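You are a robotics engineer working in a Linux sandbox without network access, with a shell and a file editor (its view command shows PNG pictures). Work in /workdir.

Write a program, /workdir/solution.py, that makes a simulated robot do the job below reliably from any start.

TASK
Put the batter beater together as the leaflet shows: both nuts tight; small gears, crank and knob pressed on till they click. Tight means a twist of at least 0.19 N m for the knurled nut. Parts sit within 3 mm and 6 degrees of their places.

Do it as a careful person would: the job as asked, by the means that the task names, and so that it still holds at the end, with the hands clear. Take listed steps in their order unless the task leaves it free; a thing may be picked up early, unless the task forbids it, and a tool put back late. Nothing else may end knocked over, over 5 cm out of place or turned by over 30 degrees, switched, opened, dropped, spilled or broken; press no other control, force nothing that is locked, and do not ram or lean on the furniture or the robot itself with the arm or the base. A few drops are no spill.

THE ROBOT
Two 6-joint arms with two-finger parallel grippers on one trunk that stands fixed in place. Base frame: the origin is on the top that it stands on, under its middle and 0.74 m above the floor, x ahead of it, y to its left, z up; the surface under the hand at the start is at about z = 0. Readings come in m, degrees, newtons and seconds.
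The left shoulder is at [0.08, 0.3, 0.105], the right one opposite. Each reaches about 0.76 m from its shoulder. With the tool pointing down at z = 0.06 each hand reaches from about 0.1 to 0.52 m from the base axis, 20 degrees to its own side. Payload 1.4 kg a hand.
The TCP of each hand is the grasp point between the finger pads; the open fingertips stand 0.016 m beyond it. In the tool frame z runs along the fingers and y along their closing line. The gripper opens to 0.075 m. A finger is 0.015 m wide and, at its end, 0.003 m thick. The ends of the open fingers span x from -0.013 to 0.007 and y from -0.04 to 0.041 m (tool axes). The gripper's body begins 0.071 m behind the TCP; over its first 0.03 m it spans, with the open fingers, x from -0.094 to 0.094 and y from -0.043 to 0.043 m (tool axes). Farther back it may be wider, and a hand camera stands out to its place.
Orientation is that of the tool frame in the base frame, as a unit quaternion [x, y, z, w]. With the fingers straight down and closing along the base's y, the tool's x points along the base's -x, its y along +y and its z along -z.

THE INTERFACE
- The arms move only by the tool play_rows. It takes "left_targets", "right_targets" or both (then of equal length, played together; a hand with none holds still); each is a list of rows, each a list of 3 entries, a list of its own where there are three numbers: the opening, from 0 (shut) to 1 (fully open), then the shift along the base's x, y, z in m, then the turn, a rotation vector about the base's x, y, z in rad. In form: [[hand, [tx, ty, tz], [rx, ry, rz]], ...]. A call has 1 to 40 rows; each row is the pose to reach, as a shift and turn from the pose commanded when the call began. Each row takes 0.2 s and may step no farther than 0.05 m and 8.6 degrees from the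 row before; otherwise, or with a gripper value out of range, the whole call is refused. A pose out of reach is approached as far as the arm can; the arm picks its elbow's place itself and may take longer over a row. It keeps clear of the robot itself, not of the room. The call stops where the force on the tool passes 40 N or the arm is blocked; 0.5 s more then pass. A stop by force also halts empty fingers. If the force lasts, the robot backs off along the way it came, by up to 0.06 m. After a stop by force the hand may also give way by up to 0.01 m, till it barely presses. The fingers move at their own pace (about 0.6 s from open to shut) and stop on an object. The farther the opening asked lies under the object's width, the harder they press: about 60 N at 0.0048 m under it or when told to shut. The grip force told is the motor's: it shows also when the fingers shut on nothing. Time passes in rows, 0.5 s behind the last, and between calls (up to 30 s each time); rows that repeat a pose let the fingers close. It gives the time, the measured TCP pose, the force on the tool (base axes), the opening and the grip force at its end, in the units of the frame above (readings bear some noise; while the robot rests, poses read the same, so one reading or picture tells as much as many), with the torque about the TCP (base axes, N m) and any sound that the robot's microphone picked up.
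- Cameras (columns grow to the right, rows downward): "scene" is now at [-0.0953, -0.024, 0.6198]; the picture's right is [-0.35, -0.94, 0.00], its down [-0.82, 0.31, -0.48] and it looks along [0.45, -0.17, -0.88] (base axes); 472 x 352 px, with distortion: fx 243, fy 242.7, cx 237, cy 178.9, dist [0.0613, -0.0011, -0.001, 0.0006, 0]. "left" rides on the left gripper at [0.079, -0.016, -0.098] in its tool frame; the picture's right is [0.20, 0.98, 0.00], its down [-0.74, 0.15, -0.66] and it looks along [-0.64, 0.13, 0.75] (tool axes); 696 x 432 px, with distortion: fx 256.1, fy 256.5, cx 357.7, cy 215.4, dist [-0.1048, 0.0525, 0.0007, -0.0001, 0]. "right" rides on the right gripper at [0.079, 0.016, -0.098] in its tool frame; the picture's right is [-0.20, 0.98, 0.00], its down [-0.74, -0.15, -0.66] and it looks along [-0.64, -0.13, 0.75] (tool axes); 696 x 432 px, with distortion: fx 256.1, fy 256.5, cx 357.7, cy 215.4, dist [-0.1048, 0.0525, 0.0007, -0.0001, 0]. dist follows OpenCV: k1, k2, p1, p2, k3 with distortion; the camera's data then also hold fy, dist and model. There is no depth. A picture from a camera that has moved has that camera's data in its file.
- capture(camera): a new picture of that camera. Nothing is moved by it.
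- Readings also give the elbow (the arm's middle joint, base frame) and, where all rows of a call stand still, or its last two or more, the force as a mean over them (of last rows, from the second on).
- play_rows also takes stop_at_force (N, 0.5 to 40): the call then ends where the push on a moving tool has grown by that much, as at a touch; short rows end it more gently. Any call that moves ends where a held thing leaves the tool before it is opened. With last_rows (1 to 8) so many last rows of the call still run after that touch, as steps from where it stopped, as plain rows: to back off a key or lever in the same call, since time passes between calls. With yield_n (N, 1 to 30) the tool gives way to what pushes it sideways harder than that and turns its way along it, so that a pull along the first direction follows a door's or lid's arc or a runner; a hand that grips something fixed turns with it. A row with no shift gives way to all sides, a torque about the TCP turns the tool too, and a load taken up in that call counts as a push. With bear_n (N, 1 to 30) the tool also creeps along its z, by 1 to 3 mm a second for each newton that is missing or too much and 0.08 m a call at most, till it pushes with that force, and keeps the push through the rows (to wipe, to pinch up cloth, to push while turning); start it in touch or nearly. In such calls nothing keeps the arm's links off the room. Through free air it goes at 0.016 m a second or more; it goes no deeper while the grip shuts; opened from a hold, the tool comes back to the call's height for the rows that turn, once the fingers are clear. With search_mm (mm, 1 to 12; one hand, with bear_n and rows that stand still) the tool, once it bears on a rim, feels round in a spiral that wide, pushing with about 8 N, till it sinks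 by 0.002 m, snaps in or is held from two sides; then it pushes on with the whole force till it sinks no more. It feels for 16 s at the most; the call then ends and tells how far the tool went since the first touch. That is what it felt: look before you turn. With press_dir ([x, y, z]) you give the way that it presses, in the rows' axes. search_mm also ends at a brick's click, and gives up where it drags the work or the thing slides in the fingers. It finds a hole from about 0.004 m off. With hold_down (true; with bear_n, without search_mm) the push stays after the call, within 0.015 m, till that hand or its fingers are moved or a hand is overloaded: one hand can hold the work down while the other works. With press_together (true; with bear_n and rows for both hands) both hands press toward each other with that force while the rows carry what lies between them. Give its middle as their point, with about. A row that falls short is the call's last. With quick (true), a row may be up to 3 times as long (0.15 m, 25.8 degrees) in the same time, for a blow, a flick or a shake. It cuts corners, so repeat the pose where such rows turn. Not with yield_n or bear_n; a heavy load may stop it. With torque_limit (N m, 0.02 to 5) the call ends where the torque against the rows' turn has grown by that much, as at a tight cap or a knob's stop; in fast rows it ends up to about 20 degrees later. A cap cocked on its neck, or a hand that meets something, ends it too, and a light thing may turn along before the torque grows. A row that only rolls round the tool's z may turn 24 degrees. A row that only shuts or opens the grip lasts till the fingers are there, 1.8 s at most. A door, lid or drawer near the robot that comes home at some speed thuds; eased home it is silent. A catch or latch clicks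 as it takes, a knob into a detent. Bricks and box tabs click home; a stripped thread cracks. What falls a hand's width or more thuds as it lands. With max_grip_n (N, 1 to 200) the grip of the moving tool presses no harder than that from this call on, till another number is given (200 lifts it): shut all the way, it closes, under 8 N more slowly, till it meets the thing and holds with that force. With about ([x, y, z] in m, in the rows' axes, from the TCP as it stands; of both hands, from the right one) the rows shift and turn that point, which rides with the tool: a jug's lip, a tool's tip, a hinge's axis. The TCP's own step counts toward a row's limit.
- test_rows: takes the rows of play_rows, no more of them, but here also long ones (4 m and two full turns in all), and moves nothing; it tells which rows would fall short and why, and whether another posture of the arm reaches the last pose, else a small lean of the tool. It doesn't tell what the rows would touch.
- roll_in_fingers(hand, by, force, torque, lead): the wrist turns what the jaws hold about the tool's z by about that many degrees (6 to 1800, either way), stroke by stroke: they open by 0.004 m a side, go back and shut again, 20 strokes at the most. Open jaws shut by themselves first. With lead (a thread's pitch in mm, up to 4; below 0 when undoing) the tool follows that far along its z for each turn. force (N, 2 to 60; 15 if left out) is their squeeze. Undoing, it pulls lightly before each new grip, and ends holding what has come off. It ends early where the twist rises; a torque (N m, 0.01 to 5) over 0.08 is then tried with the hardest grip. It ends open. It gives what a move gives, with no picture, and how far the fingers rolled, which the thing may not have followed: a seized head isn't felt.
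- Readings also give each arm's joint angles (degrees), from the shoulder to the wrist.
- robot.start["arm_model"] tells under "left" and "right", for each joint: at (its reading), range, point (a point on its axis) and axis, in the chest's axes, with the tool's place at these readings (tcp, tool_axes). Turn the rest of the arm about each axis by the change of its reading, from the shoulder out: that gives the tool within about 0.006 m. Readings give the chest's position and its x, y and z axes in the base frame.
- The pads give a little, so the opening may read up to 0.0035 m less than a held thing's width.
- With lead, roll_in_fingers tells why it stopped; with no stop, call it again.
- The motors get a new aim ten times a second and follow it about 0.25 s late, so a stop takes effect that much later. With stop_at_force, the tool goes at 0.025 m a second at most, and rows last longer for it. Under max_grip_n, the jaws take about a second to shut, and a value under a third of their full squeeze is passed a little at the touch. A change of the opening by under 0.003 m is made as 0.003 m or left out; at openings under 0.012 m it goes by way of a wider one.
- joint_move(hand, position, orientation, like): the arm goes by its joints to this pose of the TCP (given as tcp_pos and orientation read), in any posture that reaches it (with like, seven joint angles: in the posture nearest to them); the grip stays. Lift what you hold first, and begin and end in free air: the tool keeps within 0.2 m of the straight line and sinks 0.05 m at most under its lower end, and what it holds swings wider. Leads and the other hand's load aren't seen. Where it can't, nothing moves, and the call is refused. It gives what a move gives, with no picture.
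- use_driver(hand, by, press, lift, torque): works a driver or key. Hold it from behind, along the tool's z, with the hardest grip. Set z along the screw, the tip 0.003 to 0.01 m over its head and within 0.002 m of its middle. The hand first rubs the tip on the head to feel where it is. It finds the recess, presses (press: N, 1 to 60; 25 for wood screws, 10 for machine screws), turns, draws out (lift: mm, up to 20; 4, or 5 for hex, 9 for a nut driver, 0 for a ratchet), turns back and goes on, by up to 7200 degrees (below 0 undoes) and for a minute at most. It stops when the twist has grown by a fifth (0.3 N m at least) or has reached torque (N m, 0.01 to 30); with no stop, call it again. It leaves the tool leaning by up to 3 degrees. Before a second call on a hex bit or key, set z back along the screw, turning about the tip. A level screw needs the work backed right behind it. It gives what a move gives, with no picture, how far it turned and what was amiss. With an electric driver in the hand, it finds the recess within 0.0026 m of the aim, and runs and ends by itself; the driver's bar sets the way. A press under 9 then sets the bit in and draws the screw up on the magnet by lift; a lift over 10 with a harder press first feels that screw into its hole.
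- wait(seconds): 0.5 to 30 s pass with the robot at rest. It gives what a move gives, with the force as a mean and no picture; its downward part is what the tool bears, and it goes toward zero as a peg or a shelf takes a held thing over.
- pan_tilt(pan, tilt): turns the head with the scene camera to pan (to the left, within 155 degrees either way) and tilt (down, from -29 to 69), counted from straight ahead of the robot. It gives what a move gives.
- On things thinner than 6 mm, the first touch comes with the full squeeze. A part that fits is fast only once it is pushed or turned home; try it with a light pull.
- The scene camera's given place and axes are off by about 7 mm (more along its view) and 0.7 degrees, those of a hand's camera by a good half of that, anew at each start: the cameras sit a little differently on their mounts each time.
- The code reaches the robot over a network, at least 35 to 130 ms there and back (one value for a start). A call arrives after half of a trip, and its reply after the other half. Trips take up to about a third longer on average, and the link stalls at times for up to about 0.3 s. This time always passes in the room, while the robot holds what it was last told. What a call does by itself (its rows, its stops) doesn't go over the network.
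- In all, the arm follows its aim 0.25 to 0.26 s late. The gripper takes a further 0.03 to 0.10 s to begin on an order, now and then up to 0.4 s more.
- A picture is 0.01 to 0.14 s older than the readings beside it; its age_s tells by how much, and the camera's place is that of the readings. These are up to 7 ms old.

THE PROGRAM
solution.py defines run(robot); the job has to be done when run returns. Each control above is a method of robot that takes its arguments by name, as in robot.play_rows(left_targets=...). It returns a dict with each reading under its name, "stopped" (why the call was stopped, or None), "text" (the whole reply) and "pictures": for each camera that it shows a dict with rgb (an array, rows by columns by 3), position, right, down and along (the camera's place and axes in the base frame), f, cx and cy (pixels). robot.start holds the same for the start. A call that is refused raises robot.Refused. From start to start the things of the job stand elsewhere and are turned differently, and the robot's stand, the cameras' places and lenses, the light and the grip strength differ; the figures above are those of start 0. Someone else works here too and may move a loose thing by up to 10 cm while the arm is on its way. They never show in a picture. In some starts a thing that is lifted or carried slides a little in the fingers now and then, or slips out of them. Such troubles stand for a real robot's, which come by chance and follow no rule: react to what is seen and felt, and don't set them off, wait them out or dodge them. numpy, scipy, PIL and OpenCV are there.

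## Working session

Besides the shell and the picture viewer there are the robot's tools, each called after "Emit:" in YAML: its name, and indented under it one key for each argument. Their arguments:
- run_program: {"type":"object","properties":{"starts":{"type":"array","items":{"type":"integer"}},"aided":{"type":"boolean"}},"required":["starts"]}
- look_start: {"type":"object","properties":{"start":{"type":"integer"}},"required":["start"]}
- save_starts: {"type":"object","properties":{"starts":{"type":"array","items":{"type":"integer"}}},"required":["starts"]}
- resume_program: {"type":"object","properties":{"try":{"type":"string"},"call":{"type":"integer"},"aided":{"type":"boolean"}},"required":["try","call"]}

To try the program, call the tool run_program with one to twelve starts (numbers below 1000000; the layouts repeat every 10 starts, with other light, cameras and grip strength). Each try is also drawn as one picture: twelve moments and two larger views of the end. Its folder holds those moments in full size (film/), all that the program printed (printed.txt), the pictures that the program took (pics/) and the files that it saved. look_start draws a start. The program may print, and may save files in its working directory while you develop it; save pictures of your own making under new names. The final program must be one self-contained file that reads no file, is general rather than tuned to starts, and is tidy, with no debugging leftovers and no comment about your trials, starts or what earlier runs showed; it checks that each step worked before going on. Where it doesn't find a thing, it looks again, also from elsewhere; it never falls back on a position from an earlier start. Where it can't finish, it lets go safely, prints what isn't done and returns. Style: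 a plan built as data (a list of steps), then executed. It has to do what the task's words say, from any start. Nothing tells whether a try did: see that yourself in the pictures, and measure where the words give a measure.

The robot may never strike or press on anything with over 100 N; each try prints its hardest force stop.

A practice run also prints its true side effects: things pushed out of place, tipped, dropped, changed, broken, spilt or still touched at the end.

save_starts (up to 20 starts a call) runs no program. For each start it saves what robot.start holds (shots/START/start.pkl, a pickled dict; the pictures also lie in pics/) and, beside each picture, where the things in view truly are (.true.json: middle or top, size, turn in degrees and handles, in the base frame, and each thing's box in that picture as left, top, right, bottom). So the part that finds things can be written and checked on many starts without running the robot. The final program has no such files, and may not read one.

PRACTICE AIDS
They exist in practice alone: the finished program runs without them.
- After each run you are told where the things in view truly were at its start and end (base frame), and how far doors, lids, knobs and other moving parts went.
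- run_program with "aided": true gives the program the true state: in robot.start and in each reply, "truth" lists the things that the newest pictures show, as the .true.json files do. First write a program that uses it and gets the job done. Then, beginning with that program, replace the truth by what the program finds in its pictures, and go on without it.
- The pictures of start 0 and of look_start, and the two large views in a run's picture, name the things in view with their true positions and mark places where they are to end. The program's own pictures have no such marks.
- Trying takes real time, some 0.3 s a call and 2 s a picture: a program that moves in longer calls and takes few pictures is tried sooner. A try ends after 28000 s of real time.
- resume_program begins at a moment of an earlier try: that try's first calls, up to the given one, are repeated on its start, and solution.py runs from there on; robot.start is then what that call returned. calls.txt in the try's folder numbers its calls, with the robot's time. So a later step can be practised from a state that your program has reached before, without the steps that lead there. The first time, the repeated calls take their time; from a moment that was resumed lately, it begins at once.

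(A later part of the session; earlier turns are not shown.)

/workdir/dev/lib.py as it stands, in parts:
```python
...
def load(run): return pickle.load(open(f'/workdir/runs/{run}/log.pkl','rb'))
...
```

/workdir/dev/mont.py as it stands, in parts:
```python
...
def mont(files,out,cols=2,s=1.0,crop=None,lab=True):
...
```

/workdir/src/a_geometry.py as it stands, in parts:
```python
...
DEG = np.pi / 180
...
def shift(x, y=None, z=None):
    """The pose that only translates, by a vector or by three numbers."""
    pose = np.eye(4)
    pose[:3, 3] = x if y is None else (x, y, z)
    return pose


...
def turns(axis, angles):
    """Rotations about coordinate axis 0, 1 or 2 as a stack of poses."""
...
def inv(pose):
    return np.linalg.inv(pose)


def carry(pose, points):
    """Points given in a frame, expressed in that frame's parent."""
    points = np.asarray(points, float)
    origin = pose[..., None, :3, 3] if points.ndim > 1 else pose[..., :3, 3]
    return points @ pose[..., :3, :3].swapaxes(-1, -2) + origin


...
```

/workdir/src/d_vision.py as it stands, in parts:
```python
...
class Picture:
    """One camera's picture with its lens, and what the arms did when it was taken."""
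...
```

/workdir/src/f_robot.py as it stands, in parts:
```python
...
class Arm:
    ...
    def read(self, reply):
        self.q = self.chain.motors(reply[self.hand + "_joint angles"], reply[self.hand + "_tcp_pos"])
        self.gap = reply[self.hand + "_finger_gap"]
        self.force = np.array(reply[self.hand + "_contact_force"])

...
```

```bash
cd /workdir && cat src/e_calibration.py src/f_robot.py src/g_room.py dev/ex6.py
```

```text
# ---------------------------------------------------------------- calibration

class Landmarks:
    """Features matched between pairs of pictures, which tie the cameras' poses together."""

    def __init__(self, pictures, masks):
        sift = cv2.SIFT_create(900, contrastThreshold=0.02, enable_precise_upscale=True)
        self.rays, marks, self.pairs = [], [], []
        for picture, mask in zip(pictures, masks):
            points, found = sift.detectAndCompute(cv2.cvtColor(picture.rgb, cv2.COLOR_RGB2GRAY), np.uint8(~mask))
            found = np.ones((1, 128), np.float32) if found is None else found
            self.rays.append(unit(picture.rays([point.pt for point in points] or [(0, 0)])))
            marks.append(np.sqrt(found / np.maximum(found.sum(axis=1, keepdims=True), 1)))
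        for first, second in itertools.combinations(range(len(pictures)), 2):
            alike = marks[first] @ marks[second].T
            here, there = np.arange(len(alike)), alike.argmax(axis=1)
            best, mutual = alike[here, there], alike.argmax(axis=0)[there] == here
            alike[here, there] = 0
            good = mutual & (1 - best < 0.6 * (1 - alike.max(axis=1)))
            if good.sum() >= 10:
                self.pairs.append((first, second, here[good], there[good]))
        self.blur = 1.0
        self.agreeing = np.zeros(len(pictures))

    def crossing(self, pair, cameras):
        """For a pair's matches: both rays, the line between the cameras, and how far the rays miss, in pixels."""
        first, second, here, there = pair
        a, b = self.rays[first][here] @ cameras[first][:3, :3].T, self.rays[second][there] @ cameras[second][:3, :3].T
        between = cameras[second][:3, 3] - cameras[first][:3, 3]
        scale = 256 / np.sqrt(np.sum(np.cross(between, a) ** 2 + np.cross(between, b) ** 2, axis=1) + 1e-5)
        return a, b, between, scale, np.cross(a, b) @ between * scale

    def __call__(self, fit):
        """Information and pull for a fit whose first views are these pictures."""
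        cameras, twists = zip(*(fit.evaluate(frame) for _, frame, _ in fit.views[:len(self.rays)]))
        twists = np.vstack([np.vstack([twist[:3] + np.cross(twist[3:].T, camera[:3, 3]).T, twist[3:]])
                            for camera, twist in zip(cameras, twists)])
        information, pull = np.zeros((len(twists), len(twists))), np.zeros(len(twists))
        self.agreeing[:] = 0
        for pair in self.pairs:
            a, b, between, scale, miss = self.crossing(pair, cameras)
            normal = np.cross(a, b)
            normal -= np.outer(normal @ unit(between), unit(between))
            slope = np.c_[-normal, np.cross(a, np.cross(b, between)), normal, np.cross(b, np.cross(between, a))]
            slope *= scale[:, None]
            weight = 0.3 / (self.blur ** 2 * (1 + (miss / self.blur) ** 2) ** 2) / np.sqrt(1 + len(miss) / 40)
            index = (6 * np.array(pair[:2])[:, None] + np.arange(6)).ravel()
            information[np.ix_(index, index)] += (slope.T * weight) @ slope
            pull[index] -= slope.T @ (weight * miss)
            self.agreeing[list(pair[:2])] += np.sum(np.abs(miss) < 1)
        return twists.T @ information @ twists, twists.T @ pull

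    def points(self, cameras):
        """Places in the room on which several pairs of pictures agree."""
        votes = {}
        for pair in self.pairs:
            a, b, between, _, miss = self.crossing(pair, cameras)
            normal = np.cross(a, b)
            depth = np.sum(np.cross(between, b) * normal, axis=1) / (np.sum(normal ** 2, axis=1) + 1e-9)
            good = (np.abs(miss) < 1) & (depth > 0.1) & (angle_between(a, b) > 12 * DEG)
            places = cameras[pair[0]][:3, 3] + depth[:, None] * a
            for here, there, place in zip(pair[2][good], pair[3][good], places[good]):
                votes.setdefault((pair[0], here), []).append(place)
                votes.setdefault((pair[1], there), []).append(place)
        found = [np.median(places, axis=0) for places in votes.values()
                 if len(places) > 1 and np.std(places, axis=0).max() < 3 * MM]
        return np.reshape(found, (-1, 3))


def arm_frame(chain, q, errors):
    """The tool's frame for a fit, with some loose factors at each joint."""
    frame = [chain.base]
    for axis, link, angle, loose in zip(JOINT_AXES, LINKS, chain.true_angles(q), errors):
        frame += [turns(axis, angle), *loose, link]
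    return frame


def calibrate(chains, pictures):
    """Sets the arms' joint offsets and camera mounts, and the pictures' poses; returns landmarks in the room."""
    fit = Fit()
    offsets = {hand: [fit.loose(2.5 * DEG, joint) for joint in range(6)] for hand in HANDS}
    sags = {hand: [fit.loose(0.02 * DEG + 0.4 * SAG[joint], joint) for joint in range(6)] for hand in HANDS}
    mounts = {hand: fit.loose([3 * MM, 3 * MM, 5 * MM] + [0.35 * DEG] * 3) for hand in HANDS}
    for picture in pictures:
        if picture.camera not in HANDS:
            fit.view(picture, [picture.pose, fit.loose([8 * MM] * 3 + [1 * DEG] * 3)])
            continue
        hand, q = picture.camera, picture.joints[picture.camera]
        errors = [(offset, (sag[0] * torque, sag[1]), fit.loose(PLAY[joint], joint))
                  for joint, (offset, sag, torque) in enumerate(zip(offsets[hand], sags[hand], chains[hand].gravity(q)))]
        tool = arm_frame(chains[hand], q, errors)
        fit.view(picture, tool + [chains[hand].mount, mounts[hand]])
        fit.thing(gripper(picture.gaps[hand]), tool, 0.3, [picture])
    landmarks = Landmarks(pictures, [picture.covered(robot_solids(chains, picture), 14) for picture in pictures])
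    for landmarks.blur in np.geomspace(40, 0.7, 14):
        fit.refine([], (1,), landmarks)
    for hand in HANDS:
        fingers = [number for number, thing in enumerate(fit.things) if thing[3][0].camera == hand]
        for reach in (9, 5, 3):
            fit.refine(fingers, (reach,), landmarks)
    fit.refine(None, (3, 2, 1.5), landmarks)
    for hand, chain in chains.items():
        chain.offsets = chain.offsets + [fit.motion(offset).sum() for offset in offsets[hand]]
        chain.sag = chain.sag + [fit.motion(sag).sum() for sag in sags[hand]]
        chain.mount = fit.pose([chain.mount, mounts[hand]])
    for picture, frame, _ in fit.views:
        picture.pose = fit.pose(frame)
    calibrate.fit, calibrate.landmarks = fit, landmarks
    return landmarks.points([picture.pose for picture in pictures])


# ---------------------------------------------------------------- driving the robot

WIDEST = 0.075


class Arm:
    """One arm: where its motors are, where they were told to go, and what it holds."""

    def __init__(self, rig, hand):
        self.rig, self.hand, self.chain = rig, hand, Chain(hand)
        self.load, self.opening = None, 1.0
        self.read(rig.robot.start)
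        self.aim = self.q
        camera = Picture(hand, rig.robot.start["pictures"][hand]).pose
        self.camera_drift = carry(camera, inv(self.chain.read_mount)[:3, 3]) - rig.robot.start[hand + "_tcp_pos"]

    def read(self, reply):
        self.q = self.chain.motors(reply[self.hand + "_joint angles"], reply[self.hand + "_tcp_pos"])
        self.gap = reply[self.hand + "_finger_gap"]
        self.force = np.array(reply[self.hand + "_contact_force"])

    @property
    def tool(self):
        return self.chain.tool(self.q)

    def rows_through(self, path, pace):
        """Joint vectors along a path, close enough together to be rows."""
        aims = [self.aim]
        for end in path:
            start = aims[-1]
            poses = self.chain.read_pose(np.linspace(start, end, 9))
            steps = np.linalg.norm(np.diff(poses[:, :3, 3], axis=0), axis=1) / 0.047
            swings = np.linalg.norm(rotation_of(inv(poses[:-1]) @ poses[1:]), axis=1) / (8.2 * DEG)
            count = 8 * max(steps.max(), swings.max(), np.abs(end - start).max() / (80 * DEG)) / pace
            aims += list(np.linspace(start, end, 2 + int(count))[1:])
        return aims[1:]

    def play(self, aims, openings=None, **options):
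        """Plays joint vectors as rows. Returns why that stopped early, if it did."""
        openings = [self.opening] * len(aims) if openings is None else openings
        for first in range(0, len(aims), 40):
            start, some = self.chain.read_pose(self.aim), slice(first, first + 40)
            rows = [[float(opening), (pose[:3, 3] - start[:3, 3]).tolist(), rotation_of(pose @ inv(start)).tolist()]
                    for opening, pose in zip(openings[some], self.chain.read_pose(np.array(aims[some])))]
            reply = self.rig.call("play_rows", **{self.hand + "_targets": rows}, **options)
            self.aim, self.opening = aims[some][-1], openings[some][-1]
            if reply["stopped"]:
                self.aim = self.q
                return reply["stopped"]
        return None

    def follow(self, path, pace=1.0):
        stopped = self.play(self.rows_through(path, pace))
        if stopped:
            raise Trouble(f"the {self.hand} arm was stopped: {stopped}")

    def set_gap(self, gap):
        self.play([self.aim] * 2, [np.clip(gap / WIDEST, 0, 1)] * 2)


class Rig:
    """The robot with its two arms and its cameras."""

    def __init__(self, robot):
        self.robot, self.text = robot, ""
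        self.arms = {hand: Arm(self, hand) for hand in HANDS}
        self.chains = {hand: arm.chain for hand, arm in self.arms.items()}

    def call(self, control, **arguments):
        try:
            reply = getattr(self.robot, control)(**arguments)
        except self.robot.Refused as refusal:
            raise Trouble(f"the robot refused {control}: {refusal}") from refusal
        self.text = reply["text"]
        for arm in self.arms.values():
            if arm.hand + "_tcp_pos" in reply:
                arm.read(reply)
        return reply

    def other(self, arm):
        return next(other for other in self.arms.values() if other is not arm)

    def capture(self, camera):
        picture = Picture(camera, self.call("capture", camera=camera)["pictures"][camera])
        if camera in HANDS:
            arm = self.arms[camera]
            arm.q = joint_angles(arm.chain.read_base, shift(-arm.camera_drift) @ picture.pose @ inv(arm.chain.read_mount))
        picture.joints = {hand: arm.q for hand, arm in self.arms.items()}
        picture.lags = {hand: arm.aim - arm.q for hand, arm in self.arms.items()}
        picture.gaps = {hand: arm.gap for hand, arm in self.arms.items()}
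        return picture


# ---------------------------------------------------------------- the room, and keeping clear of it

MAST = np.array([(-0.1, 0, z, 0.05) for z in np.arange(0, 0.7, 0.04)])
ARMS_APART = 0.03
PASSING = 0.025


class Thing:
    """A thing in the room: lying loose, held in a hand, or in its place in the beater."""

    def __init__(self, kind, pose):
        self.kind, self.shape, self.pose = kind, SHAPES[kind], pose
        self.grip, self.fitted = None, False

    @property
    def middle(self):
        return carry(self.pose, self.shape.middle)

    @property
    def cloud(self):
        return carry(self.pose, self.shape.cloud)


class Room:
    """What is known to stand on the table. Until it is surveyed, all of its height counts as taken."""

    def __init__(self, rig):
        self.rig, self.things, self.clutter = rig, [], np.zeros((0, 3))
        self.level, self.far_side = 0.175, 0.57

    def first(self, kind):
        return next((thing for thing in self.things if thing.kind == kind), None)

    def floor(self, points):
        """Height of the table or the parts board under some points."""
        heights = np.full(points.shape[:-1], self.level, float)
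        board = self.first("board")
        if board:
            inside = np.abs(carry(inv(board.pose), points)[..., :2]) < board.shape.cloud[:, :2].max(axis=0)
            heights[inside.all(axis=-1)] = board.shape.pieces[0].profile[-1, 1]
        return heights

    def space(self, arm, without=(), besides=None, alone=False):
        """The free space for an arm, leaving out some things and adding some points."""
        clouds = [thing.cloud for thing in self.things if thing.grip is None and thing not in without]
        clouds += [self.clutter, [(9, 9, 9)]] + ([] if besides is None else [besides])
        other = self.rig.other(arm)
        return Space(self, arm, np.vstack(clouds), None if alone else bulk(other, other.q))


def bulk(arm, q):
    """Coarse spheres, as rows of middle and radius, round an arm and what it holds."""
    middles, radii, _ = arm_spheres(arm.chain, q, arm.gap)
    spheres = np.c_[middles, radii][(radii > 13 * MM) | (np.arange(len(radii)) % 4 == 0)]
    if arm.load:
        points = carry(arm.chain.tool(q) @ arm.load.grip, arm.load.shape.sparse[::4])
        spheres = np.vstack([spheres, np.c_[points, np.full(len(points), -0.6 * ARMS_APART)]])
    return spheres


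class Space:
    """Tells how far an arm stays from everything else, and finds it a way."""

    def __init__(self, room, arm, cloud, other):
        self.room, self.arm, self.tree = room, arm, cKDTree(cloud)
        self.robot = MAST if other is None else np.vstack([MAST, other])

    def distance(self, points):
        """From points to the nearest thing or the floor, up to a few centimetres."""
        nearest = self.tree.query(points, distance_upper_bound=0.08)[0]
        return np.minimum(nearest, np.minimum(points[..., 2] - self.room.floor(points), self.room.far_side - points[..., 0]))

    def clearance(self, q, gap=None, load=None):
        """Room left round the arm for each joint vector, also round a load given as points in the tool's frame."""
        result = np.full(len(q), -1.0)
        reached = slack(q) > 0
        if not reached.any():
            return result
        middles, radii, links = arm_spheres(self.arm.chain, q[reached], self.arm.gap if gap is None else gap)
        outer, inner = links > 1, links == 1
        least = np.minimum((self.distance(middles[:, outer]) - radii[outer]).min(axis=1),
                           (self.tree.query(middles[:, inner], distance_upper_bound=0.08)[0] - radii[inner]).min(axis=1))
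        coarse = (radii > 13 * MM) | (np.arange(len(radii)) % 4 == 0)
        hand, trunk = coarse & (links == 6), links < 2
        apart = cdist(middles[:, coarse].reshape(-1, 3), self.robot[:, :3]) - self.robot[:, 3]
        least = np.minimum(least, (apart.min(axis=1).reshape(len(least), -1) - radii[coarse]).min(axis=1) - ARMS_APART)
        folded = np.linalg.norm(middles[:, hand, None] - middles[:, None, trunk], axis=-1) - radii[hand, None] - radii[trunk]
        least = np.minimum(least, folded.min(axis=(1, 2)))
        if load is not None:
            points = carry(self.arm.chain.tool(q[reached]), load)
            near_robot = np.vstack([self.robot, np.c_[middles[0], radii][links == 0]])
            apart = cdist(points[:, ::4].reshape(-1, 3), near_robot[:, :3]) - near_robot[:, 3]
            least = np.minimum(least, np.minimum(self.distance(points).min(axis=1), apart.reshape(len(least), -1).min(axis=1)))
        result[reached] = np.minimum(least, 0.04)
        return result

    def way(self, goal, rng):
        """Joint vectors that lead from where the arm is to a goal, passing things at a safe distance."""
        arm = self.arm
        load = carry(arm.load.grip, arm.load.shape.sparse) if arm.load else None
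        ends = np.array([arm.q, goal])
        tips, snug = arm.chain.tool(ends)[:, :3, 3], self.clearance(ends, load=load) - 3 * MM

        def spare(q):
            away = cdist(arm.chain.tool(q)[:, :3, 3], tips)
            return self.clearance(q, load=load) - np.minimum((snug + 0.15 * away).min(axis=1), PASSING)

        def passable(start, end):
            count = 3 + int(np.abs(end - start) @ REACHES / 0.015)
            line = np.linspace(start, end, count)[1:-1]
            return all((spare(line[first::4]) >= 0).all() for first in range(min(4, len(line))))

        if passable(*ends):
            return [goal]
        raised = [q + np.array([0, -back, 0, -tip, 0, 0]) * DEG for q in ends for back in (6, 14, 25, 40) for tip in (0, 25)]
        around = np.array(raised)[rng.integers(len(raised), size=150)]
        blend = rng.random((150, 6)) * (rng.random((150, 6)) < 0.5)
        around += blend * (around[::-1] - around) + rng.standard_normal((150, 6)) * np.array([12, 12, 15, 15, 15, 20]) * DEG
        nodes = np.vstack([raised, around])
        nodes = np.vstack([ends, nodes[spare(nodes) > 3 * MM][:70]])
        costs = cdist(nodes * (REACHES + 0.1), nodes * (REACHES + 0.1)) + 0.03
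        costs[0, 1], proven = np.inf, set()
        for _ in range(400):
            lengths, before = dijkstra(costs, indices=0, return_predecessors=True)
            if np.isinf(lengths[1]):
                break
            route = [1]
            while route[0]:
                route.insert(0, before[route[0]])
            for leg in set(zip(route, route[1:])) - proven:
                if not passable(*nodes[list(leg)]):
                    costs[leg] = np.inf
                    break
                proven.add(leg)
            else:
                return list(nodes[route[1:]])
        return None

import pickle,time
SURVEY = np.array([(45, 31, 60, 80, 57, -108), (72, -40, 129, 83, 54, -99), (41, 6, 77, 76, 2, -107), (-51, -18, 97, 74, 20, -81), (61, 3, 66, 83, -5, 95), (4, -22, 126, 17, -59, 107), (-50, 35, 55, 66, -51, 108), (-28, 14, 78, 85, -60, 76), (-62, 0, 100, 71, -48, 101), (-67, -23, 106, 84, -19, 111)])*DEG
PARKED=np.array([-60,-35,105,75,0,0])*DEG
def mirrored(arm,q): return q*[-arm.chain.side,1,1,1,-arm.chain.side,-arm.chain.side]
def run(robot):
    rig=Rig(robot);room=Room(rig);rng=np.random.default_rng(0);P=[];T={}
    call=rig.call
    def spy(c,**a):
        r=call(c,**a)
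        for t in r.get('truth') or []:
            if 'centre' in t:T[t['name'],tuple(np.round(t['centre'],2))]=t
        return r
    rig.call=spy
    def go(arm,q):
        w=room.space(arm).way(q,rng)
        if w is None: print('noway',arm.hand,(q/DEG).round());return False
        arm.follow(w);return True
    for arm in rig.arms.values(): arm.follow([arm.q+np.array([0,-28,0,0,0,0])*DEG])
    for arm in rig.arms.values(): go(arm,mirrored(arm,PARKED))
    for arm in rig.arms.values():
        for k,q in enumerate(SURVEY):
            if go(arm,mirrored(arm,q)):P.append(rig.capture(arm.hand))
            if k==1:
                rig.call('pan_tilt',pan=-28*arm.chain.side,tilt=58)
        go(arm,mirrored(arm,PARKED))
        P.append(rig.capture('scene'))
    rig.call('pan_tilt',pan=0,tilt=55);P.append(rig.capture('scene'))
    pickle.dump(([p.__dict__ for p in P],list(T.values())),open('survey.pkl','wb'))
    if abs(robot.start['left_tcp_pos'][0]-.3986)<.001:
        L,R=rig.arms['left'],rig.arms['right']
        def pose(p,yaw,pitch): return shift(p)@turns(2,yaw*DEG)@turns(1,(180-pitch)*DEG)
        go(R,R.chain.solve(pose([.3,-.05,.25],50,40)))
        for yaw,off in((-50,[0,0,0]),(-20,[.0,0,.06]),(-70,[.08,0,0]),(-70,[-.08,0,0.02])):
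            go(L,L.chain.solve(pose(np.array([.3,.2,.27])+off,yaw,50)))
            rows=[[1,[0,-.01*k,0],[0,0,0]] for k in range(1,31)]
            r=robot.test_rows(left_targets=rows);print({k:v for k,v in r.items() if k!='pictures'})
            qs=L.chain.solve(np.array([shift(0,-.01*k,0)@L.tool for k in range(1,31)]))
            m,ra,_=arm_spheres(L.chain,qs,L.gap);m2,r2,_=arm_spheres(R.chain,R.q,R.gap)
            print([int(1e3*(cdist(a,m2)-ra[:,None]-r2).min()) for a in np.nan_to_num(m)])
```

```bash
cd /workdir && cat dev/lib.py dev/build.sh dev/mont.py dev/show.py dev/anchor.py; ls runs/008_start0 runs/008_start0/pics | head -60
```

```text
import os,sys,glob,pickle,time,json
os.environ.setdefault('OMP_NUM_THREADS','1')
sys.path.insert(0,'/workdir/dev')
for _f in sorted(glob.glob('/workdir/src/*.py')):
    exec(compile(open(_f).read(),_f,'exec'))
from mont import mont
np.set_printoptions(precision=3,suppress=True,linewidth=170)
def load(run): return pickle.load(open(f'/workdir/runs/{run}/log.pkl','rb'))
def overlay(fit,picture,s=3,box=None,numbers=None,margin=25,flip=True,gam=.8,dots=True):
    views=fit.views;fit.views=[v for v in views if v[0] is picture]
    tr=list(fit.trace(range(len(fit.things)) if numbers is None else numbers));fit.views=views
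    if not tr and box is None: return None
    if box is None:
        px=np.vstack([t['pixels'] for t in tr]);box=np.r_[px.min(0)-margin,px.max(0)+margin]
    x0,y0,x1,y1=box
    if s>20: s=s/max(x1-x0,y1-y0)
    i=cv2.warpAffine(np.ascontiguousarray(picture.rgb[...,::-1]),np.array([[s,0,-x0*s],[0,s,-y0*s]],float),(int((x1-x0)*s),int((y1-y0)*s)),flags=cv2.INTER_CUBIC)
    i=(255*(i/255.)**gam).astype(np.uint8)
    for t in tr if dots else []:
        for p,r in zip(t['pixels'],t['rows']):
            cv2.circle(i,tuple(int(v) for v in (p-[x0,y0])*s*16),14,(0,255,0) if r[6]>.5 else (255,0,255),-1,cv2.LINE_AA,4)
    return np.ascontiguousarray(i[::-1,::-1]) if flip and picture.camera!='scene' else i
def Pic(c,d,j,g):
    p=Picture(c,d);p.joints=j;p.gaps=g;p.lags={h:np.zeros(6) for h in HANDS};return p
def old_pictures(run):
    """Pictures of an early log with joints from the picture's pose."""
    L=load(run);ch={h:Chain(h) for h in HANDS};off={}
    for h in HANDS:
        d=[(Picture(h,l['pic']).pose@inv(ch[h].mount))[:3,3]-l['state'][h+'_tcp_pos'] for l in L if l['cam']==h]
        off[h]=np.mean(d,0) if d else np.zeros(3)
    P=[]
    for l in L:
        p=Pic(l['cam'],l['pic'],{h:ch[h].motors(l['state'][h+'_joint angles'],l['state'][h+'_tcp_pos']) for h in HANDS},{h:l['state'][h+'_finger_gap'] for h in HANDS})
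        if l['cam'] in HANDS:
            h=l['cam'];c=Chain(h);c.sag=np.zeros(6)
            p.joints[h]=joint_angles(c.base,shift(-off[h])@p.pose@inv(c.mount));T=shift(l['cmd'][h][0]);T[:3,:3]=l['cmd'][h][1];p.lags[h]=joint_angles(c.base,T)-p.joints[h]
        p.tag=l['tag'];p.truth=l['truth'];P.append(p)
    return P
class ShapeFit(Fit):
    """Fit with shape parameters (dev)."""
    def __init__(s):
        super().__init__();s.fam={};s.of={}
    def family(s,name,build,p0,sd):
        p0=np.array(p0,float);idx=len(s.x)+np.arange(len(p0));s.x=np.r_[s.x,np.zeros(len(p0))]
        s.fam[name]=(build,p0,np.broadcast_to(np.array(sd,float),p0.shape),idx)
    def params(s,name):
        b,p0,sd,idx=s.fam[name];return p0+sd*s.x[idx]
    def sigma(s,name):
        b,p0,sd,idx=s.fam[name];return sd*np.sqrt(np.diag(np.linalg.inv(s.information))[idx])
    def member(s,name,frame,*args,trust=1.,only=None):
        k=s.thing(s.fam[name][0](s.params(name),*args),frame,trust,only);s.of[k]=(name,args);return k
    def refine_all(s,reaches=(3,2,1.5),extra=None,numbers=None):
        for reach in reaches:
            var={}
            for k,key in s.of.items():
                b,p0,sd,idx=s.fam[key[0]];p=s.params(key[0])
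                if key not in var: var[key]=[b(p,*key[1])]+[b(p+1e-4*e,*key[1]) for e in np.eye(len(p))]
                s.things[k]=(var[key][0],)+s.things[k][1:]
            prior,pull=np.eye(len(s.x)),-s.x
            if extra:
                m=extra(s);prior,pull=prior+m[0],pull+m[1]
            G=[];poses={}
            for t in s.trace(range(len(s.things)) if numbers is None else numbers):
                k=t['thing'];moves=np.einsum('ni,nij->nj',t['normals'],t['lens'])
                used=np.flatnonzero(np.abs(t['twists']).sum(0)>1e-12);J=moves@t['twists'][:,used]
                if k in s.of:
                    if k not in poses:poses[k]=s.pose(s.things[k][1])
                    pose=poses[k];eye=carry(inv(pose),t['picture'].pose[:3,3]);V=var[s.of[k]];b,p0,sd,idx=s.fam[s.of[k][0]]
                    base=V[0].edges(eye,s.SPACING);sel=cKDTree(base[:,:3]).query(t['rows'][:,:3])[1];cols=[]
                    for v in V[1:]:
                        e=v.edges(eye,s.SPACING)
                        d=(e[sel,:3]-base[sel,:3])/1e-4 if len(e)==len(base) else np.zeros((len(sel),3))
                        d[np.linalg.norm(d,axis=1)>.02]=0
                        cols.append(((d@pose[:3,:3].T)*moves[:,:3]).sum(1))
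                    J=np.c_[J,np.array(cols).T*sd];used=np.r_[used,idx]
                G.append((used,J,t['weights'],*t['picture'].crossings(t['pixels'],t['normals'],reach+1)))
            step=np.zeros(len(s.x))
            for blur in np.geomspace(.7*reach,max(.55,.3*reach),5):
                H,g=prior.copy(),pull.copy()
                for used,J,w,pl,st in G:
                    l=st*np.exp(-.5*((pl-(J@step[used])[:,None])/blur)**2);l*=(w/(l.sum(1)+.15)/(blur**2+.5))[:,None]
                    H[np.ix_(used,used)]+=(J.T*l.sum(1))@J;g[used]+=J.T@(l*pl).sum(1)
                step=np.linalg.solve(H,g)
            s.x+=step;s.information=H
def start_pictures(n):
    S=pickle.load(open(f'/workdir/shots/{n}/start.pkl','rb'));ch={h:Chain(h) for h in HANDS}
    return {c:Pic(c,d,{h:ch[h].motors(S[h+'_joint angles'],S[h+'_tcp_pos']) for h in HANDS},{h:S[h+'_finger_gap'] for h in HANDS}) for c,d in S['pictures'].items()}
NAMES={'beater stand':'stand','beating pot':'pot','gear bridge':'bridge','gear cover':'cover','wire beater':'beater','small gear':'small gear','drive gear':'drive gear','spacer sleeve':'sleeve','knurled nut':'nut','crank arm':'crank','crank knob':'knob'}
def all_truth(P):
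    T={}
    for p in P:
        for t in p.truth or []:
            if 'centre' in t:T.setdefault((t['name'],tuple(np.round(t['centre'],2))),t)
    return list(T.values())
#!/bin/bash
# build.sh [extra dev files...] -> solution.py
cd /workdir; cat src/*.py "$@" > solution.py; python3 -m py_compile solution.py
import sys,cv2,numpy as np,os
def mont(files,out,cols=2,s=1.0,crop=None,lab=True):
    g=[]
    for f in files:
        i=cv2.imread(f) if isinstance(f,str) else f
        if crop: i=i[crop[1]:crop[3],crop[0]:crop[2]]
        i=cv2.resize(i,None,fx=s,fy=s,interpolation=cv2.INTER_CUBIC if s>1 else cv2.INTER_AREA)
        if lab and isinstance(f,str): cv2.putText(i,os.path.basename(f)[:-4],(3,14),0,.45,(0,255,255),1)
        g.append(i)
    H=max(i.shape[0] for i in g);W=max(i.shape[1] for i in g)
    g=[cv2.copyMakeBorder(i,0,H-i.shape[0],0,W-i.shape[1],0) for i in g]
    while len(g)%cols: g.append(g[0]*0)
    cv2.imwrite(out,np.vstack([np.hstack(g[k:k+cols]) for k in range(0,len(g),cols)]))
if __name__=='__main__':
    a=sys.argv[1:]
    crop=None if a[3]=='-' else list(map(int,a[3].split(',')))
    mont(a[4:],a[0],int(a[1]),float(a[2]),crop)
import sys,pickle,cv2,numpy as np
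sys.path.insert(0,'/workdir/dev')
from mont import mont
# show.py run out cols scale crop idx...
a=sys.argv[1:]
L=pickle.load(open(f'runs/{a[0]}/log.pkl','rb'))
crop=None if a[4]=='-' else list(map(int,a[4].split(',')))
ims=[]
for k in a[5:]:
    i=np.ascontiguousarray(L[int(k)]['pic']['rgb'][...,::-1])
    if crop:i=i[crop[1]:crop[3],crop[0]:crop[2]]
    if L[int(k)]['cam']!='scene': i=i[::-1,::-1]
    s=float(a[3]);i=cv2.resize(i,None,fx=s,fy=s,interpolation=cv2.INTER_CUBIC)
    cv2.putText(i,k+' '+str(L[int(k)]['tag']),(3,14),0,.45,(0,255,255),1);ims.append(i)
mont(ims,a[1],int(a[2]))
exec(open('/workdir/dev/lib.py').read())
exec(open('/workdir/dev/families.py').read())
n0=int(sys.argv[1])
P=[p for p in old_pictures(f'004_start{n0}') if p.tag in('cal','rep')]
ch=pickle.load(open(f'v/cal_004_start{n0}.pkl','rb'))[0]
R,C,_,cnt,_=pickle.load(open(f'v/ba_004_start{n0}.pkl','rb'))
for p,r,c in zip(P,R,C):p.pose=shift(c);p.pose[:3,:3]=r
use=[p for p,n in zip(P,cnt) if n>100 and p.tag=='cal'][::2]
# start from the calibrated frame
A=np.array([(ch[p.camera].tool(p.joints[p.camera])@ch[p.camera].mount)[:3,3] for p in use]);B=np.array([p.pose[:3,3] for p in use])
def sim(A,B):
    a=A-A.mean(0);b=B-B.mean(0);r=Rotation.align_vectors(a,b)[0];s=(a*r.apply(b)).sum()/(b*b).sum();return r.as_matrix(),s,A.mean(0)-s*r.apply(B.mean(0))
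def apply(S):
    for p in P:
        T=np.eye(4);T[:3,:3]=S[0]@p.pose[:3,:3];T[:3,3]=S[1]*S[0]@p.pose[:3,3]+S[2];p.pose=T
apply(sim(A,B));rng=np.random.default_rng(0);BL={p:robot_solids(ch,p) for p in use}
TR=[t for t in all_truth(P) if t['name'] in NAMES and not t['tilt']]
f=Fit();L=f.loose([6*MM]*3+[.7*DEG]*3)
for p in use[::3]:f.view(p,[p.pose],BL[p])
for t in TR:
    n=NAMES[t['name']];S=FAM[n][0](FAM[n][1]);f.thing(S,[shift(.35,0,0),L,shift(-.35,0,0),shift(t['centre'])@turns(2,t['yaw']*DEG)@shift(0,0,-S.height/2)])
f.seek(range(len(TR)),L[1],rng,6000);f.refine(None,(5,3,2));G=inv(f.pose(f.things[0][1][:3]));print(f.motion(L)*np.r_[[1e3]*3,[1/DEG]*3]);apply((G[:3,:3],1,G[:3,3]))
for it in (1,1):
    f=Fit()
    for p in use:f.view(p,[p.pose],BL[p])
    A=[];B=[]
    for t in TR:
        n=NAMES[t['name']];S=FAM[n][0](FAM[n][1]);c=np.array(t['centre'])
        g=Fit();g.views=f.views;L=g.loose([(4,1)[it]*MM]*3+[.5*DEG]*2+[.7*DEG]);fr=[shift(c),L,turns(2,t['yaw']*DEG)@shift(0,0,-S.height/2)]
        g.thing(S,fr);g.seek([0],L[1],rng);g.refine([0],(2,1.5));A.append(c);B.append(carry(g.pose(fr),[0,0,S.height/2]))
    A=np.array(A);B=np.array(B);S=sim(A,B);print(S[1],(A-S[1]*B@S[0].T-S[2]).std(0)*1e3,Rotation.from_matrix(S[0]).as_rotvec()/DEG,(A-B).mean(0)*1e3);apply(S)
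L=[l for l in load(f'004_start{n0}') if l['tag'] in('cal','rep')];out=[]
for p,n,l in zip(P,cnt,L):
    h=p.camera;c=Chain(h);c.sag=np.zeros(6);T=shift(l['cmd'][h][0]);T[:3,:3]=l['cmd'][h][1]
    out.append((h,p.joints[h],c.solve(T),p.pose,n))
pickle.dump(out,open(f'v/anch{n0}.pkl','wb'))
runs/008_start0:
calls.txt
film
film.png
pics
printed.txt
solution.py
survey.pkl

runs/008_start0/pics:
000_left.json
000_left.png
000_right.json
000_right.png
000_scene.json
000_scene.png
008_left.json
008_left.png
010_left.json
010_left.png
014_left.json
014_left.png
016_left.json
016_left.png
019_left.json
019_left.png
021_left.json
021_left.png
024_left.json
024_left.png
026_left.json
026_left.png
028_left.json
028_left.png
031_left.json
031_left.png
033_scene.json
033_scene.png
036_right.json
036_right.png
038_right.json
038_right.png
042_right.json
042_right.png
044_right.json
044_right.png
047_right.json
047_right.png
049_right.json
049_right.png
052_right.json
052_right.png
054_right.json
054_right.png
056_right.json
056_right.png
059_right.json
059_right.png
061_scene.json
061_scene.png
```

```bash
cd /workdir && cat > dev/sv.py <<'EOF'
exec(open('/workdir/dev/lib.py').read())
def survey(n,run='008'):
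    D,T=pickle.load(open(f'/workdir/runs/{run}_start{n}/survey.pkl','rb'));P=[]
    for d in D:
        p=Picture.__new__(Picture);p.__dict__.update(d);P.append(p)
    return P,T
def bgr(p,flip=True):
    i=np.ascontiguousarray(p.rgb[...,::-1]);return np.ascontiguousarray(i[::-1,::-1]) if flip and p.camera!='scene' else i
EOF
python3 - <<'EOF'
exec(open('/workdir/dev/sv.py').read())
P,T=survey(6)
mont([bgr(p) for p in P],'v/a.png',4,.68)
for t in T: print(t['name'],np.round(t['centre'],3),np.round(t['size'],3),t.get('yaw'),t.get('tilt'))
EOF
```

```text
beater stand [ 0.268 -0.064  0.082] [0.23  0.135 0.164] 70.0 0
beating pot [0.253 0.203 0.043] [0.215 0.134 0.085] -99.0 0
gear bridge [0.43  0.157 0.028] [0.212 0.044 0.023] 90.0 9
drive gear [ 0.438 -0.18   0.023] [0.045 0.045 0.045] -29.0 0
gear cover [0.496 0.081 0.021] [0.212 0.05  0.008] -94.0 0
wire beater [ 0.465 -0.577  0.015] [0.042 0.042 0.114] -169.0 103
spacer sleeve [ 0.256 -0.489  0.008] [0.015 0.015 0.021] 5.0 90
wire beater [ 0.399 -0.335  0.065] [0.042 0.042 0.114] 38.0 0
spacer sleeve [ 0.521 -0.155  0.011] [0.015 0.015 0.021] -165.0 0
crank arm [ 0.466 -0.107  0.009] [0.077 0.021 0.03 ] 163.0 90
crank knob [ 0.483 -0.444  0.02 ] [0.025 0.025 0.039] 5.0 82
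small gear [ 0.38  -0.275  0.017] [0.024 0.024 0.018] 157.0 0
knurled nut [ 0.488 -0.382  0.014] [0.024 0.024 0.012] -179.0 0
knurled nut [ 0.274 -0.554  0.006] [0.024 0.024 0.012] -132.0 0
beater parts board [ 0.373 -0.368  0.018] [0.21  0.28  0.036] -90.0 0
leaflet [ 0.651 -0.199  0.133] [0.42  0.193 0.265] -90.0 0
plate rest [0.458 0.083 0.009] [0.15  0.12  0.017] -94.0 0
short divider [ 0.288 -0.652  0.051] [0.049 0.002 0.077] 0.0 0
small gear [ 0.177 -0.404  0.009] [0.024 0.024 0.018] -12.0 0
divider rack [ 0.323 -0.715  0.017] [0.16  0.14  0.034] -90.0 0
gift tin lid [ 0.459 -0.711  0.022] [0.14  0.059 0.043] -89.0 0
short divider [ 0.288 -0.694  0.051] [0.049 0.002 0.077] 0.0 0
long divider [ 0.373 -0.715  0.051] [0.13  0.002 0.077] -90.0 0
```

View /workdir/v/a.png

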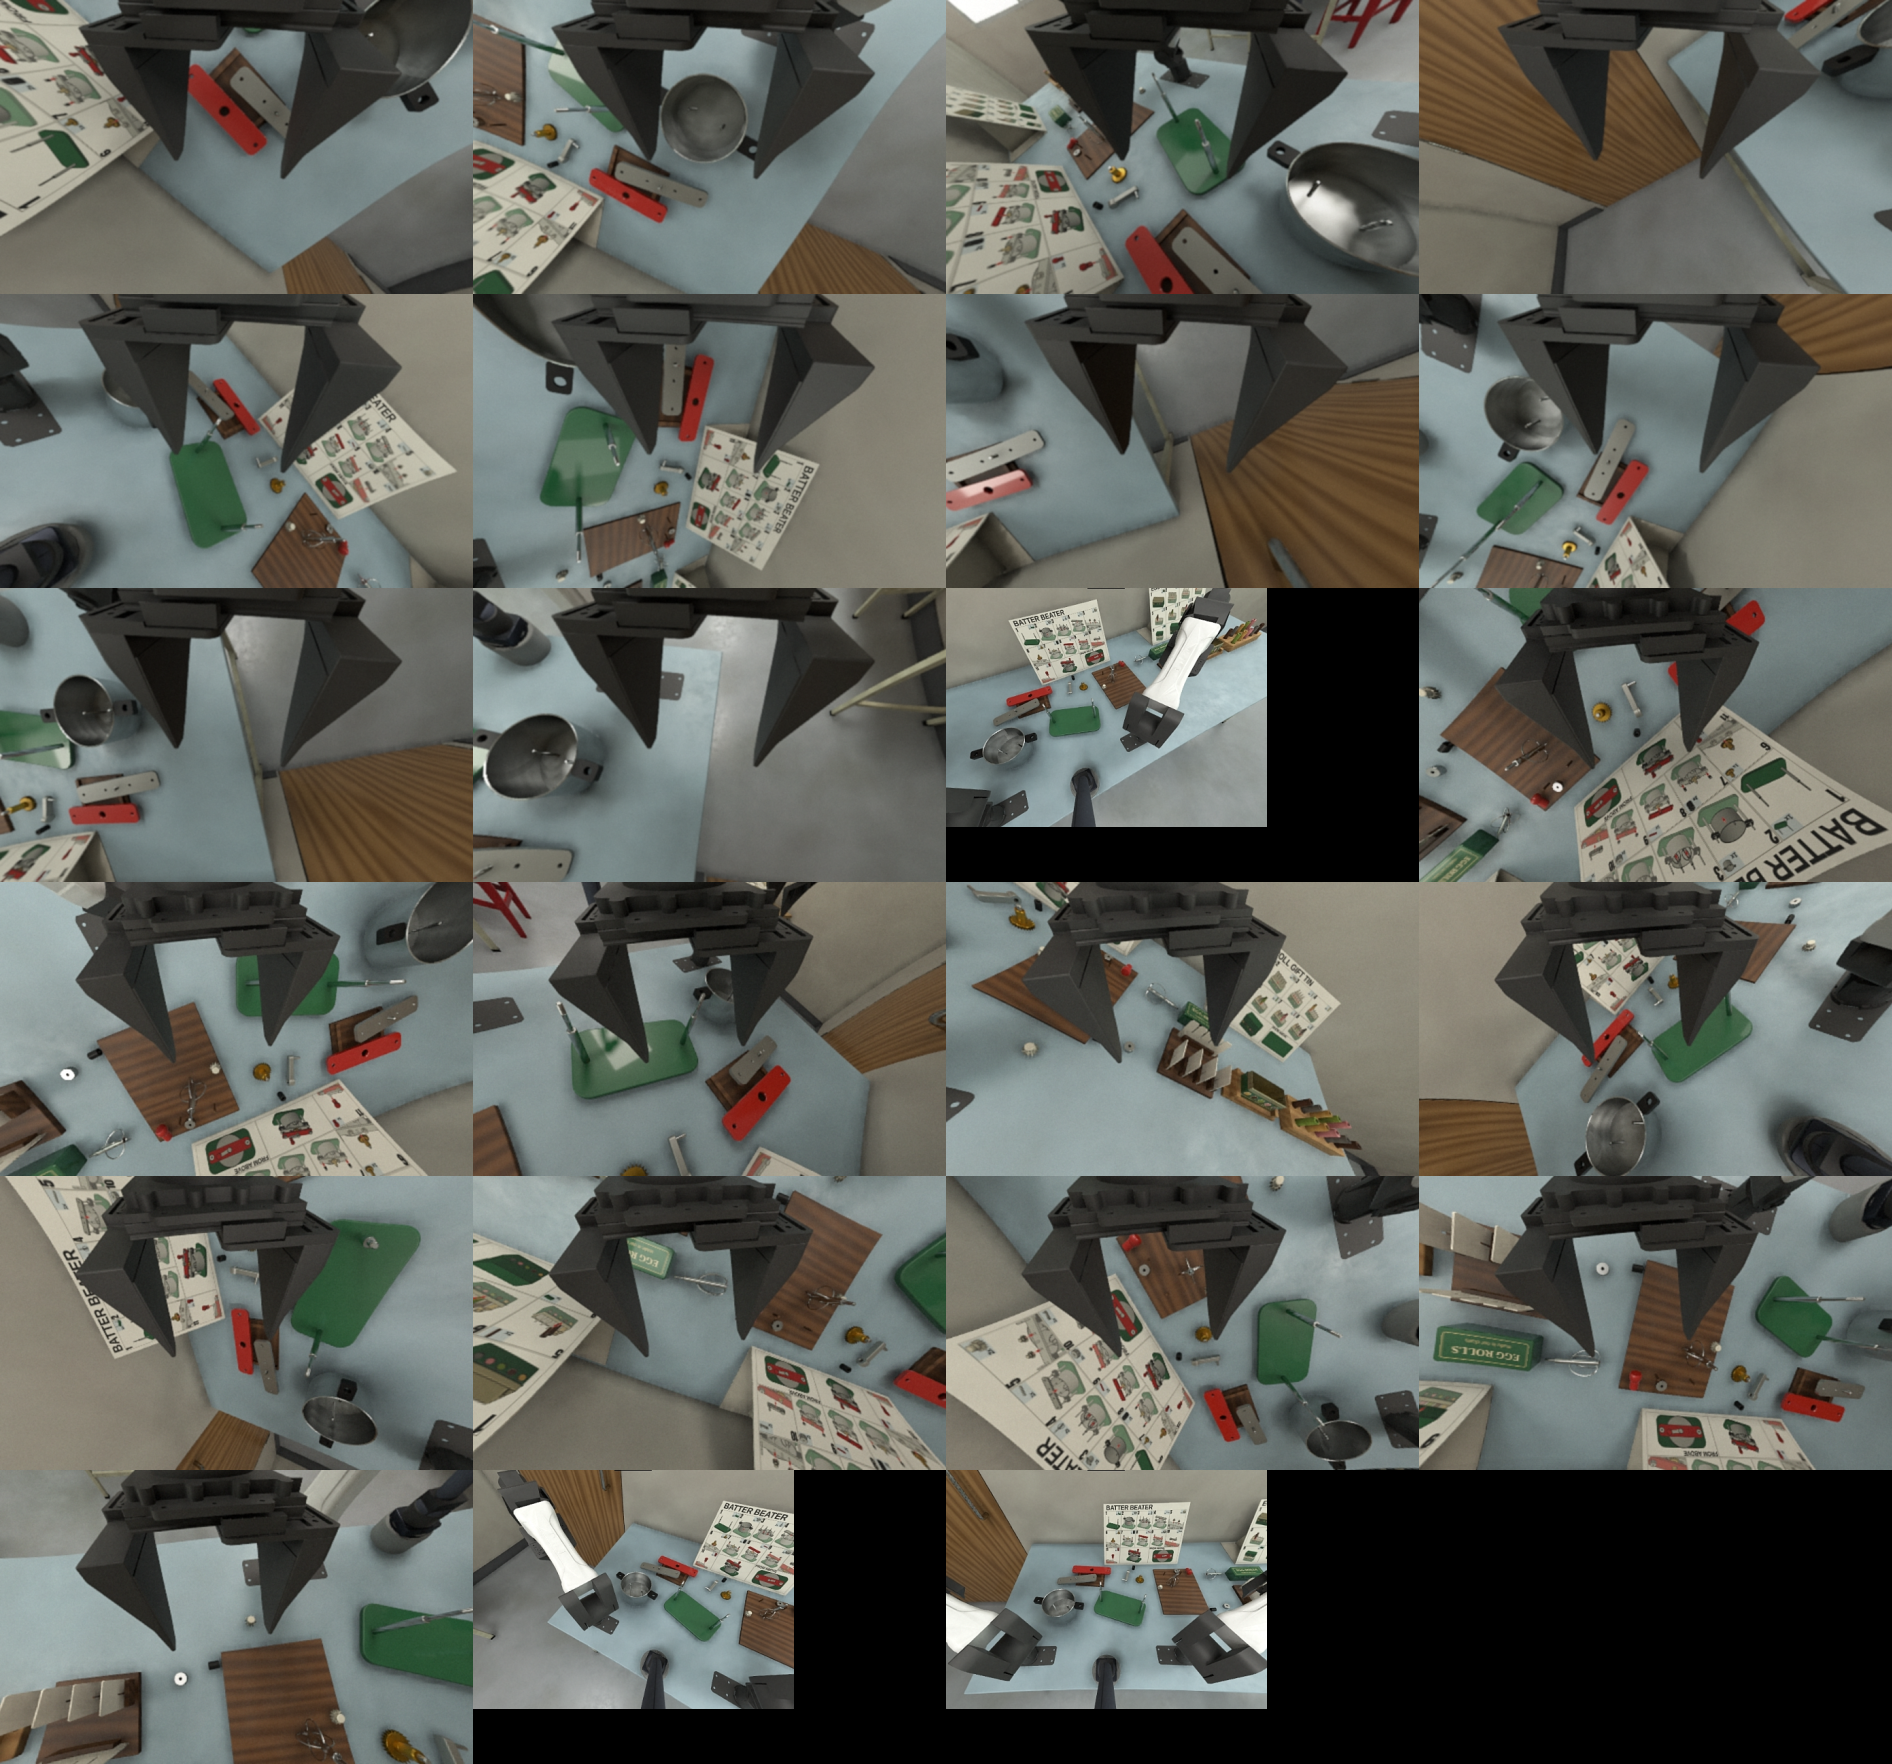

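```bash
cd /workdir && python3 - <<'EOF'
exec(open('/workdir/dev/sv.py').read())
for n in range(10):
    P,T=survey(n)
    b=[t for t in T if 'board' in t['name']][0];B=shift(b['centre'])@turns(2,b['yaw']*DEG)
    print(n,'board',np.round(b['centre'],3),b['yaw'],'beaters',[(np.round(carry(inv(B),t['centre'])[:2],4).tolist(),round(t['centre'][2],3),t['tilt']) for t in T if t['name']=='wire beater'],'stand',[(np.round(t['centre'][:2],3).tolist(),t['yaw']) for t in T if t['name']=='beater stand'],'pot',[(np.round(t['centre'][:2],3).tolist(),t['yaw']) for t in T if t['name']=='beating pot'], len([t for t in T if t['name'] in NAMES]))
EOF
```

```text
0 board [ 0.373 -0.368  0.018] -90.0 beaters [([-0.076, -0.059], 0.065, 0), ([-0.283, 0.118], 0.057, 0)] stand [([0.264, -0.14], -18.0)] pot [([0.246, 0.104], -92.0)] 15
1 board [ 0.373 -0.318  0.018] -90.0 beaters [([0.161, -0.014], 0.057, 0), ([0.162, 0.117], 0.057, 0)] stand [([0.319, -0.069], -88.0)] pot [([0.271, 0.236], -119.0)] 15
2 board [ 0.364 -0.378  0.018] -92.0 beaters [([-0.2418, 0.0766], 0.057, 0), ([-0.3231, 0.0818], 0.057, 0)] stand [([0.309, -0.079], -90.0)] pot [([0.246, 0.171], -11.0)] 15
3 board [ 0.373 -0.268  0.018] -90.0 beaters [([-0.149, -0.224], 0.057, 0), ([-0.095, -0.054], 0.065, 0)] stand [([0.214, 0.025], 14.0)] pot [([0.263, 0.284], 103.0)] 15
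4 board [ 0.373 -0.118  0.018] -90.0 beaters [([0.076, 0.219], 0.057, 0), ([-0.213, 0.114], 0.057, 0)] stand [([0.199, 0.12], 174.0)] pot [([0.26, 0.44], -102.0)] 15
5 board [ 0.373 -0.318  0.018] -90.0 beaters [([0.145, -0.137], 0.057, 0), ([0.037, 0.248], 0.015, 103)] stand [([0.216, -0.121], -2.0)] pot [([0.261, 0.251], -72.0)] 15
6 board [ 0.373 -0.368  0.018] -90.0 beaters [([0.209, 0.092], 0.015, 103), ([-0.033, 0.026], 0.065, 0)] stand [([0.268, -0.064], 70.0)] pot [([0.253, 0.203], -99.0)] 15
7 board [ 0.373 -0.118  0.018] -90.0 beaters [([-0.088, 0.084], 0.065, 0), ([0.027, -0.072], 0.065, 0)] stand [([0.324, 0.128], -88.0)] pot [([0.279, 0.458], -62.0)] 15
8 board [ 0.373 -0.018  0.018] -90.0 beaters [([-0.293, 0.084], 0.057, 0), ([-0.184, 0.086], 0.057, 0)] stand [([0.318, 0.24], -90.0)] pot [([0.218, 0.493], 148.0)] 15
9 board [ 0.378 -0.125  0.018] -91.0 beaters [([-0.1651, -0.2819], 0.057, 0), ([0.0374, -0.1374], 0.065, 0)] stand [([0.322, 0.138], -93.0)] pot [([0.247, 0.387], 19.0)] 15
```

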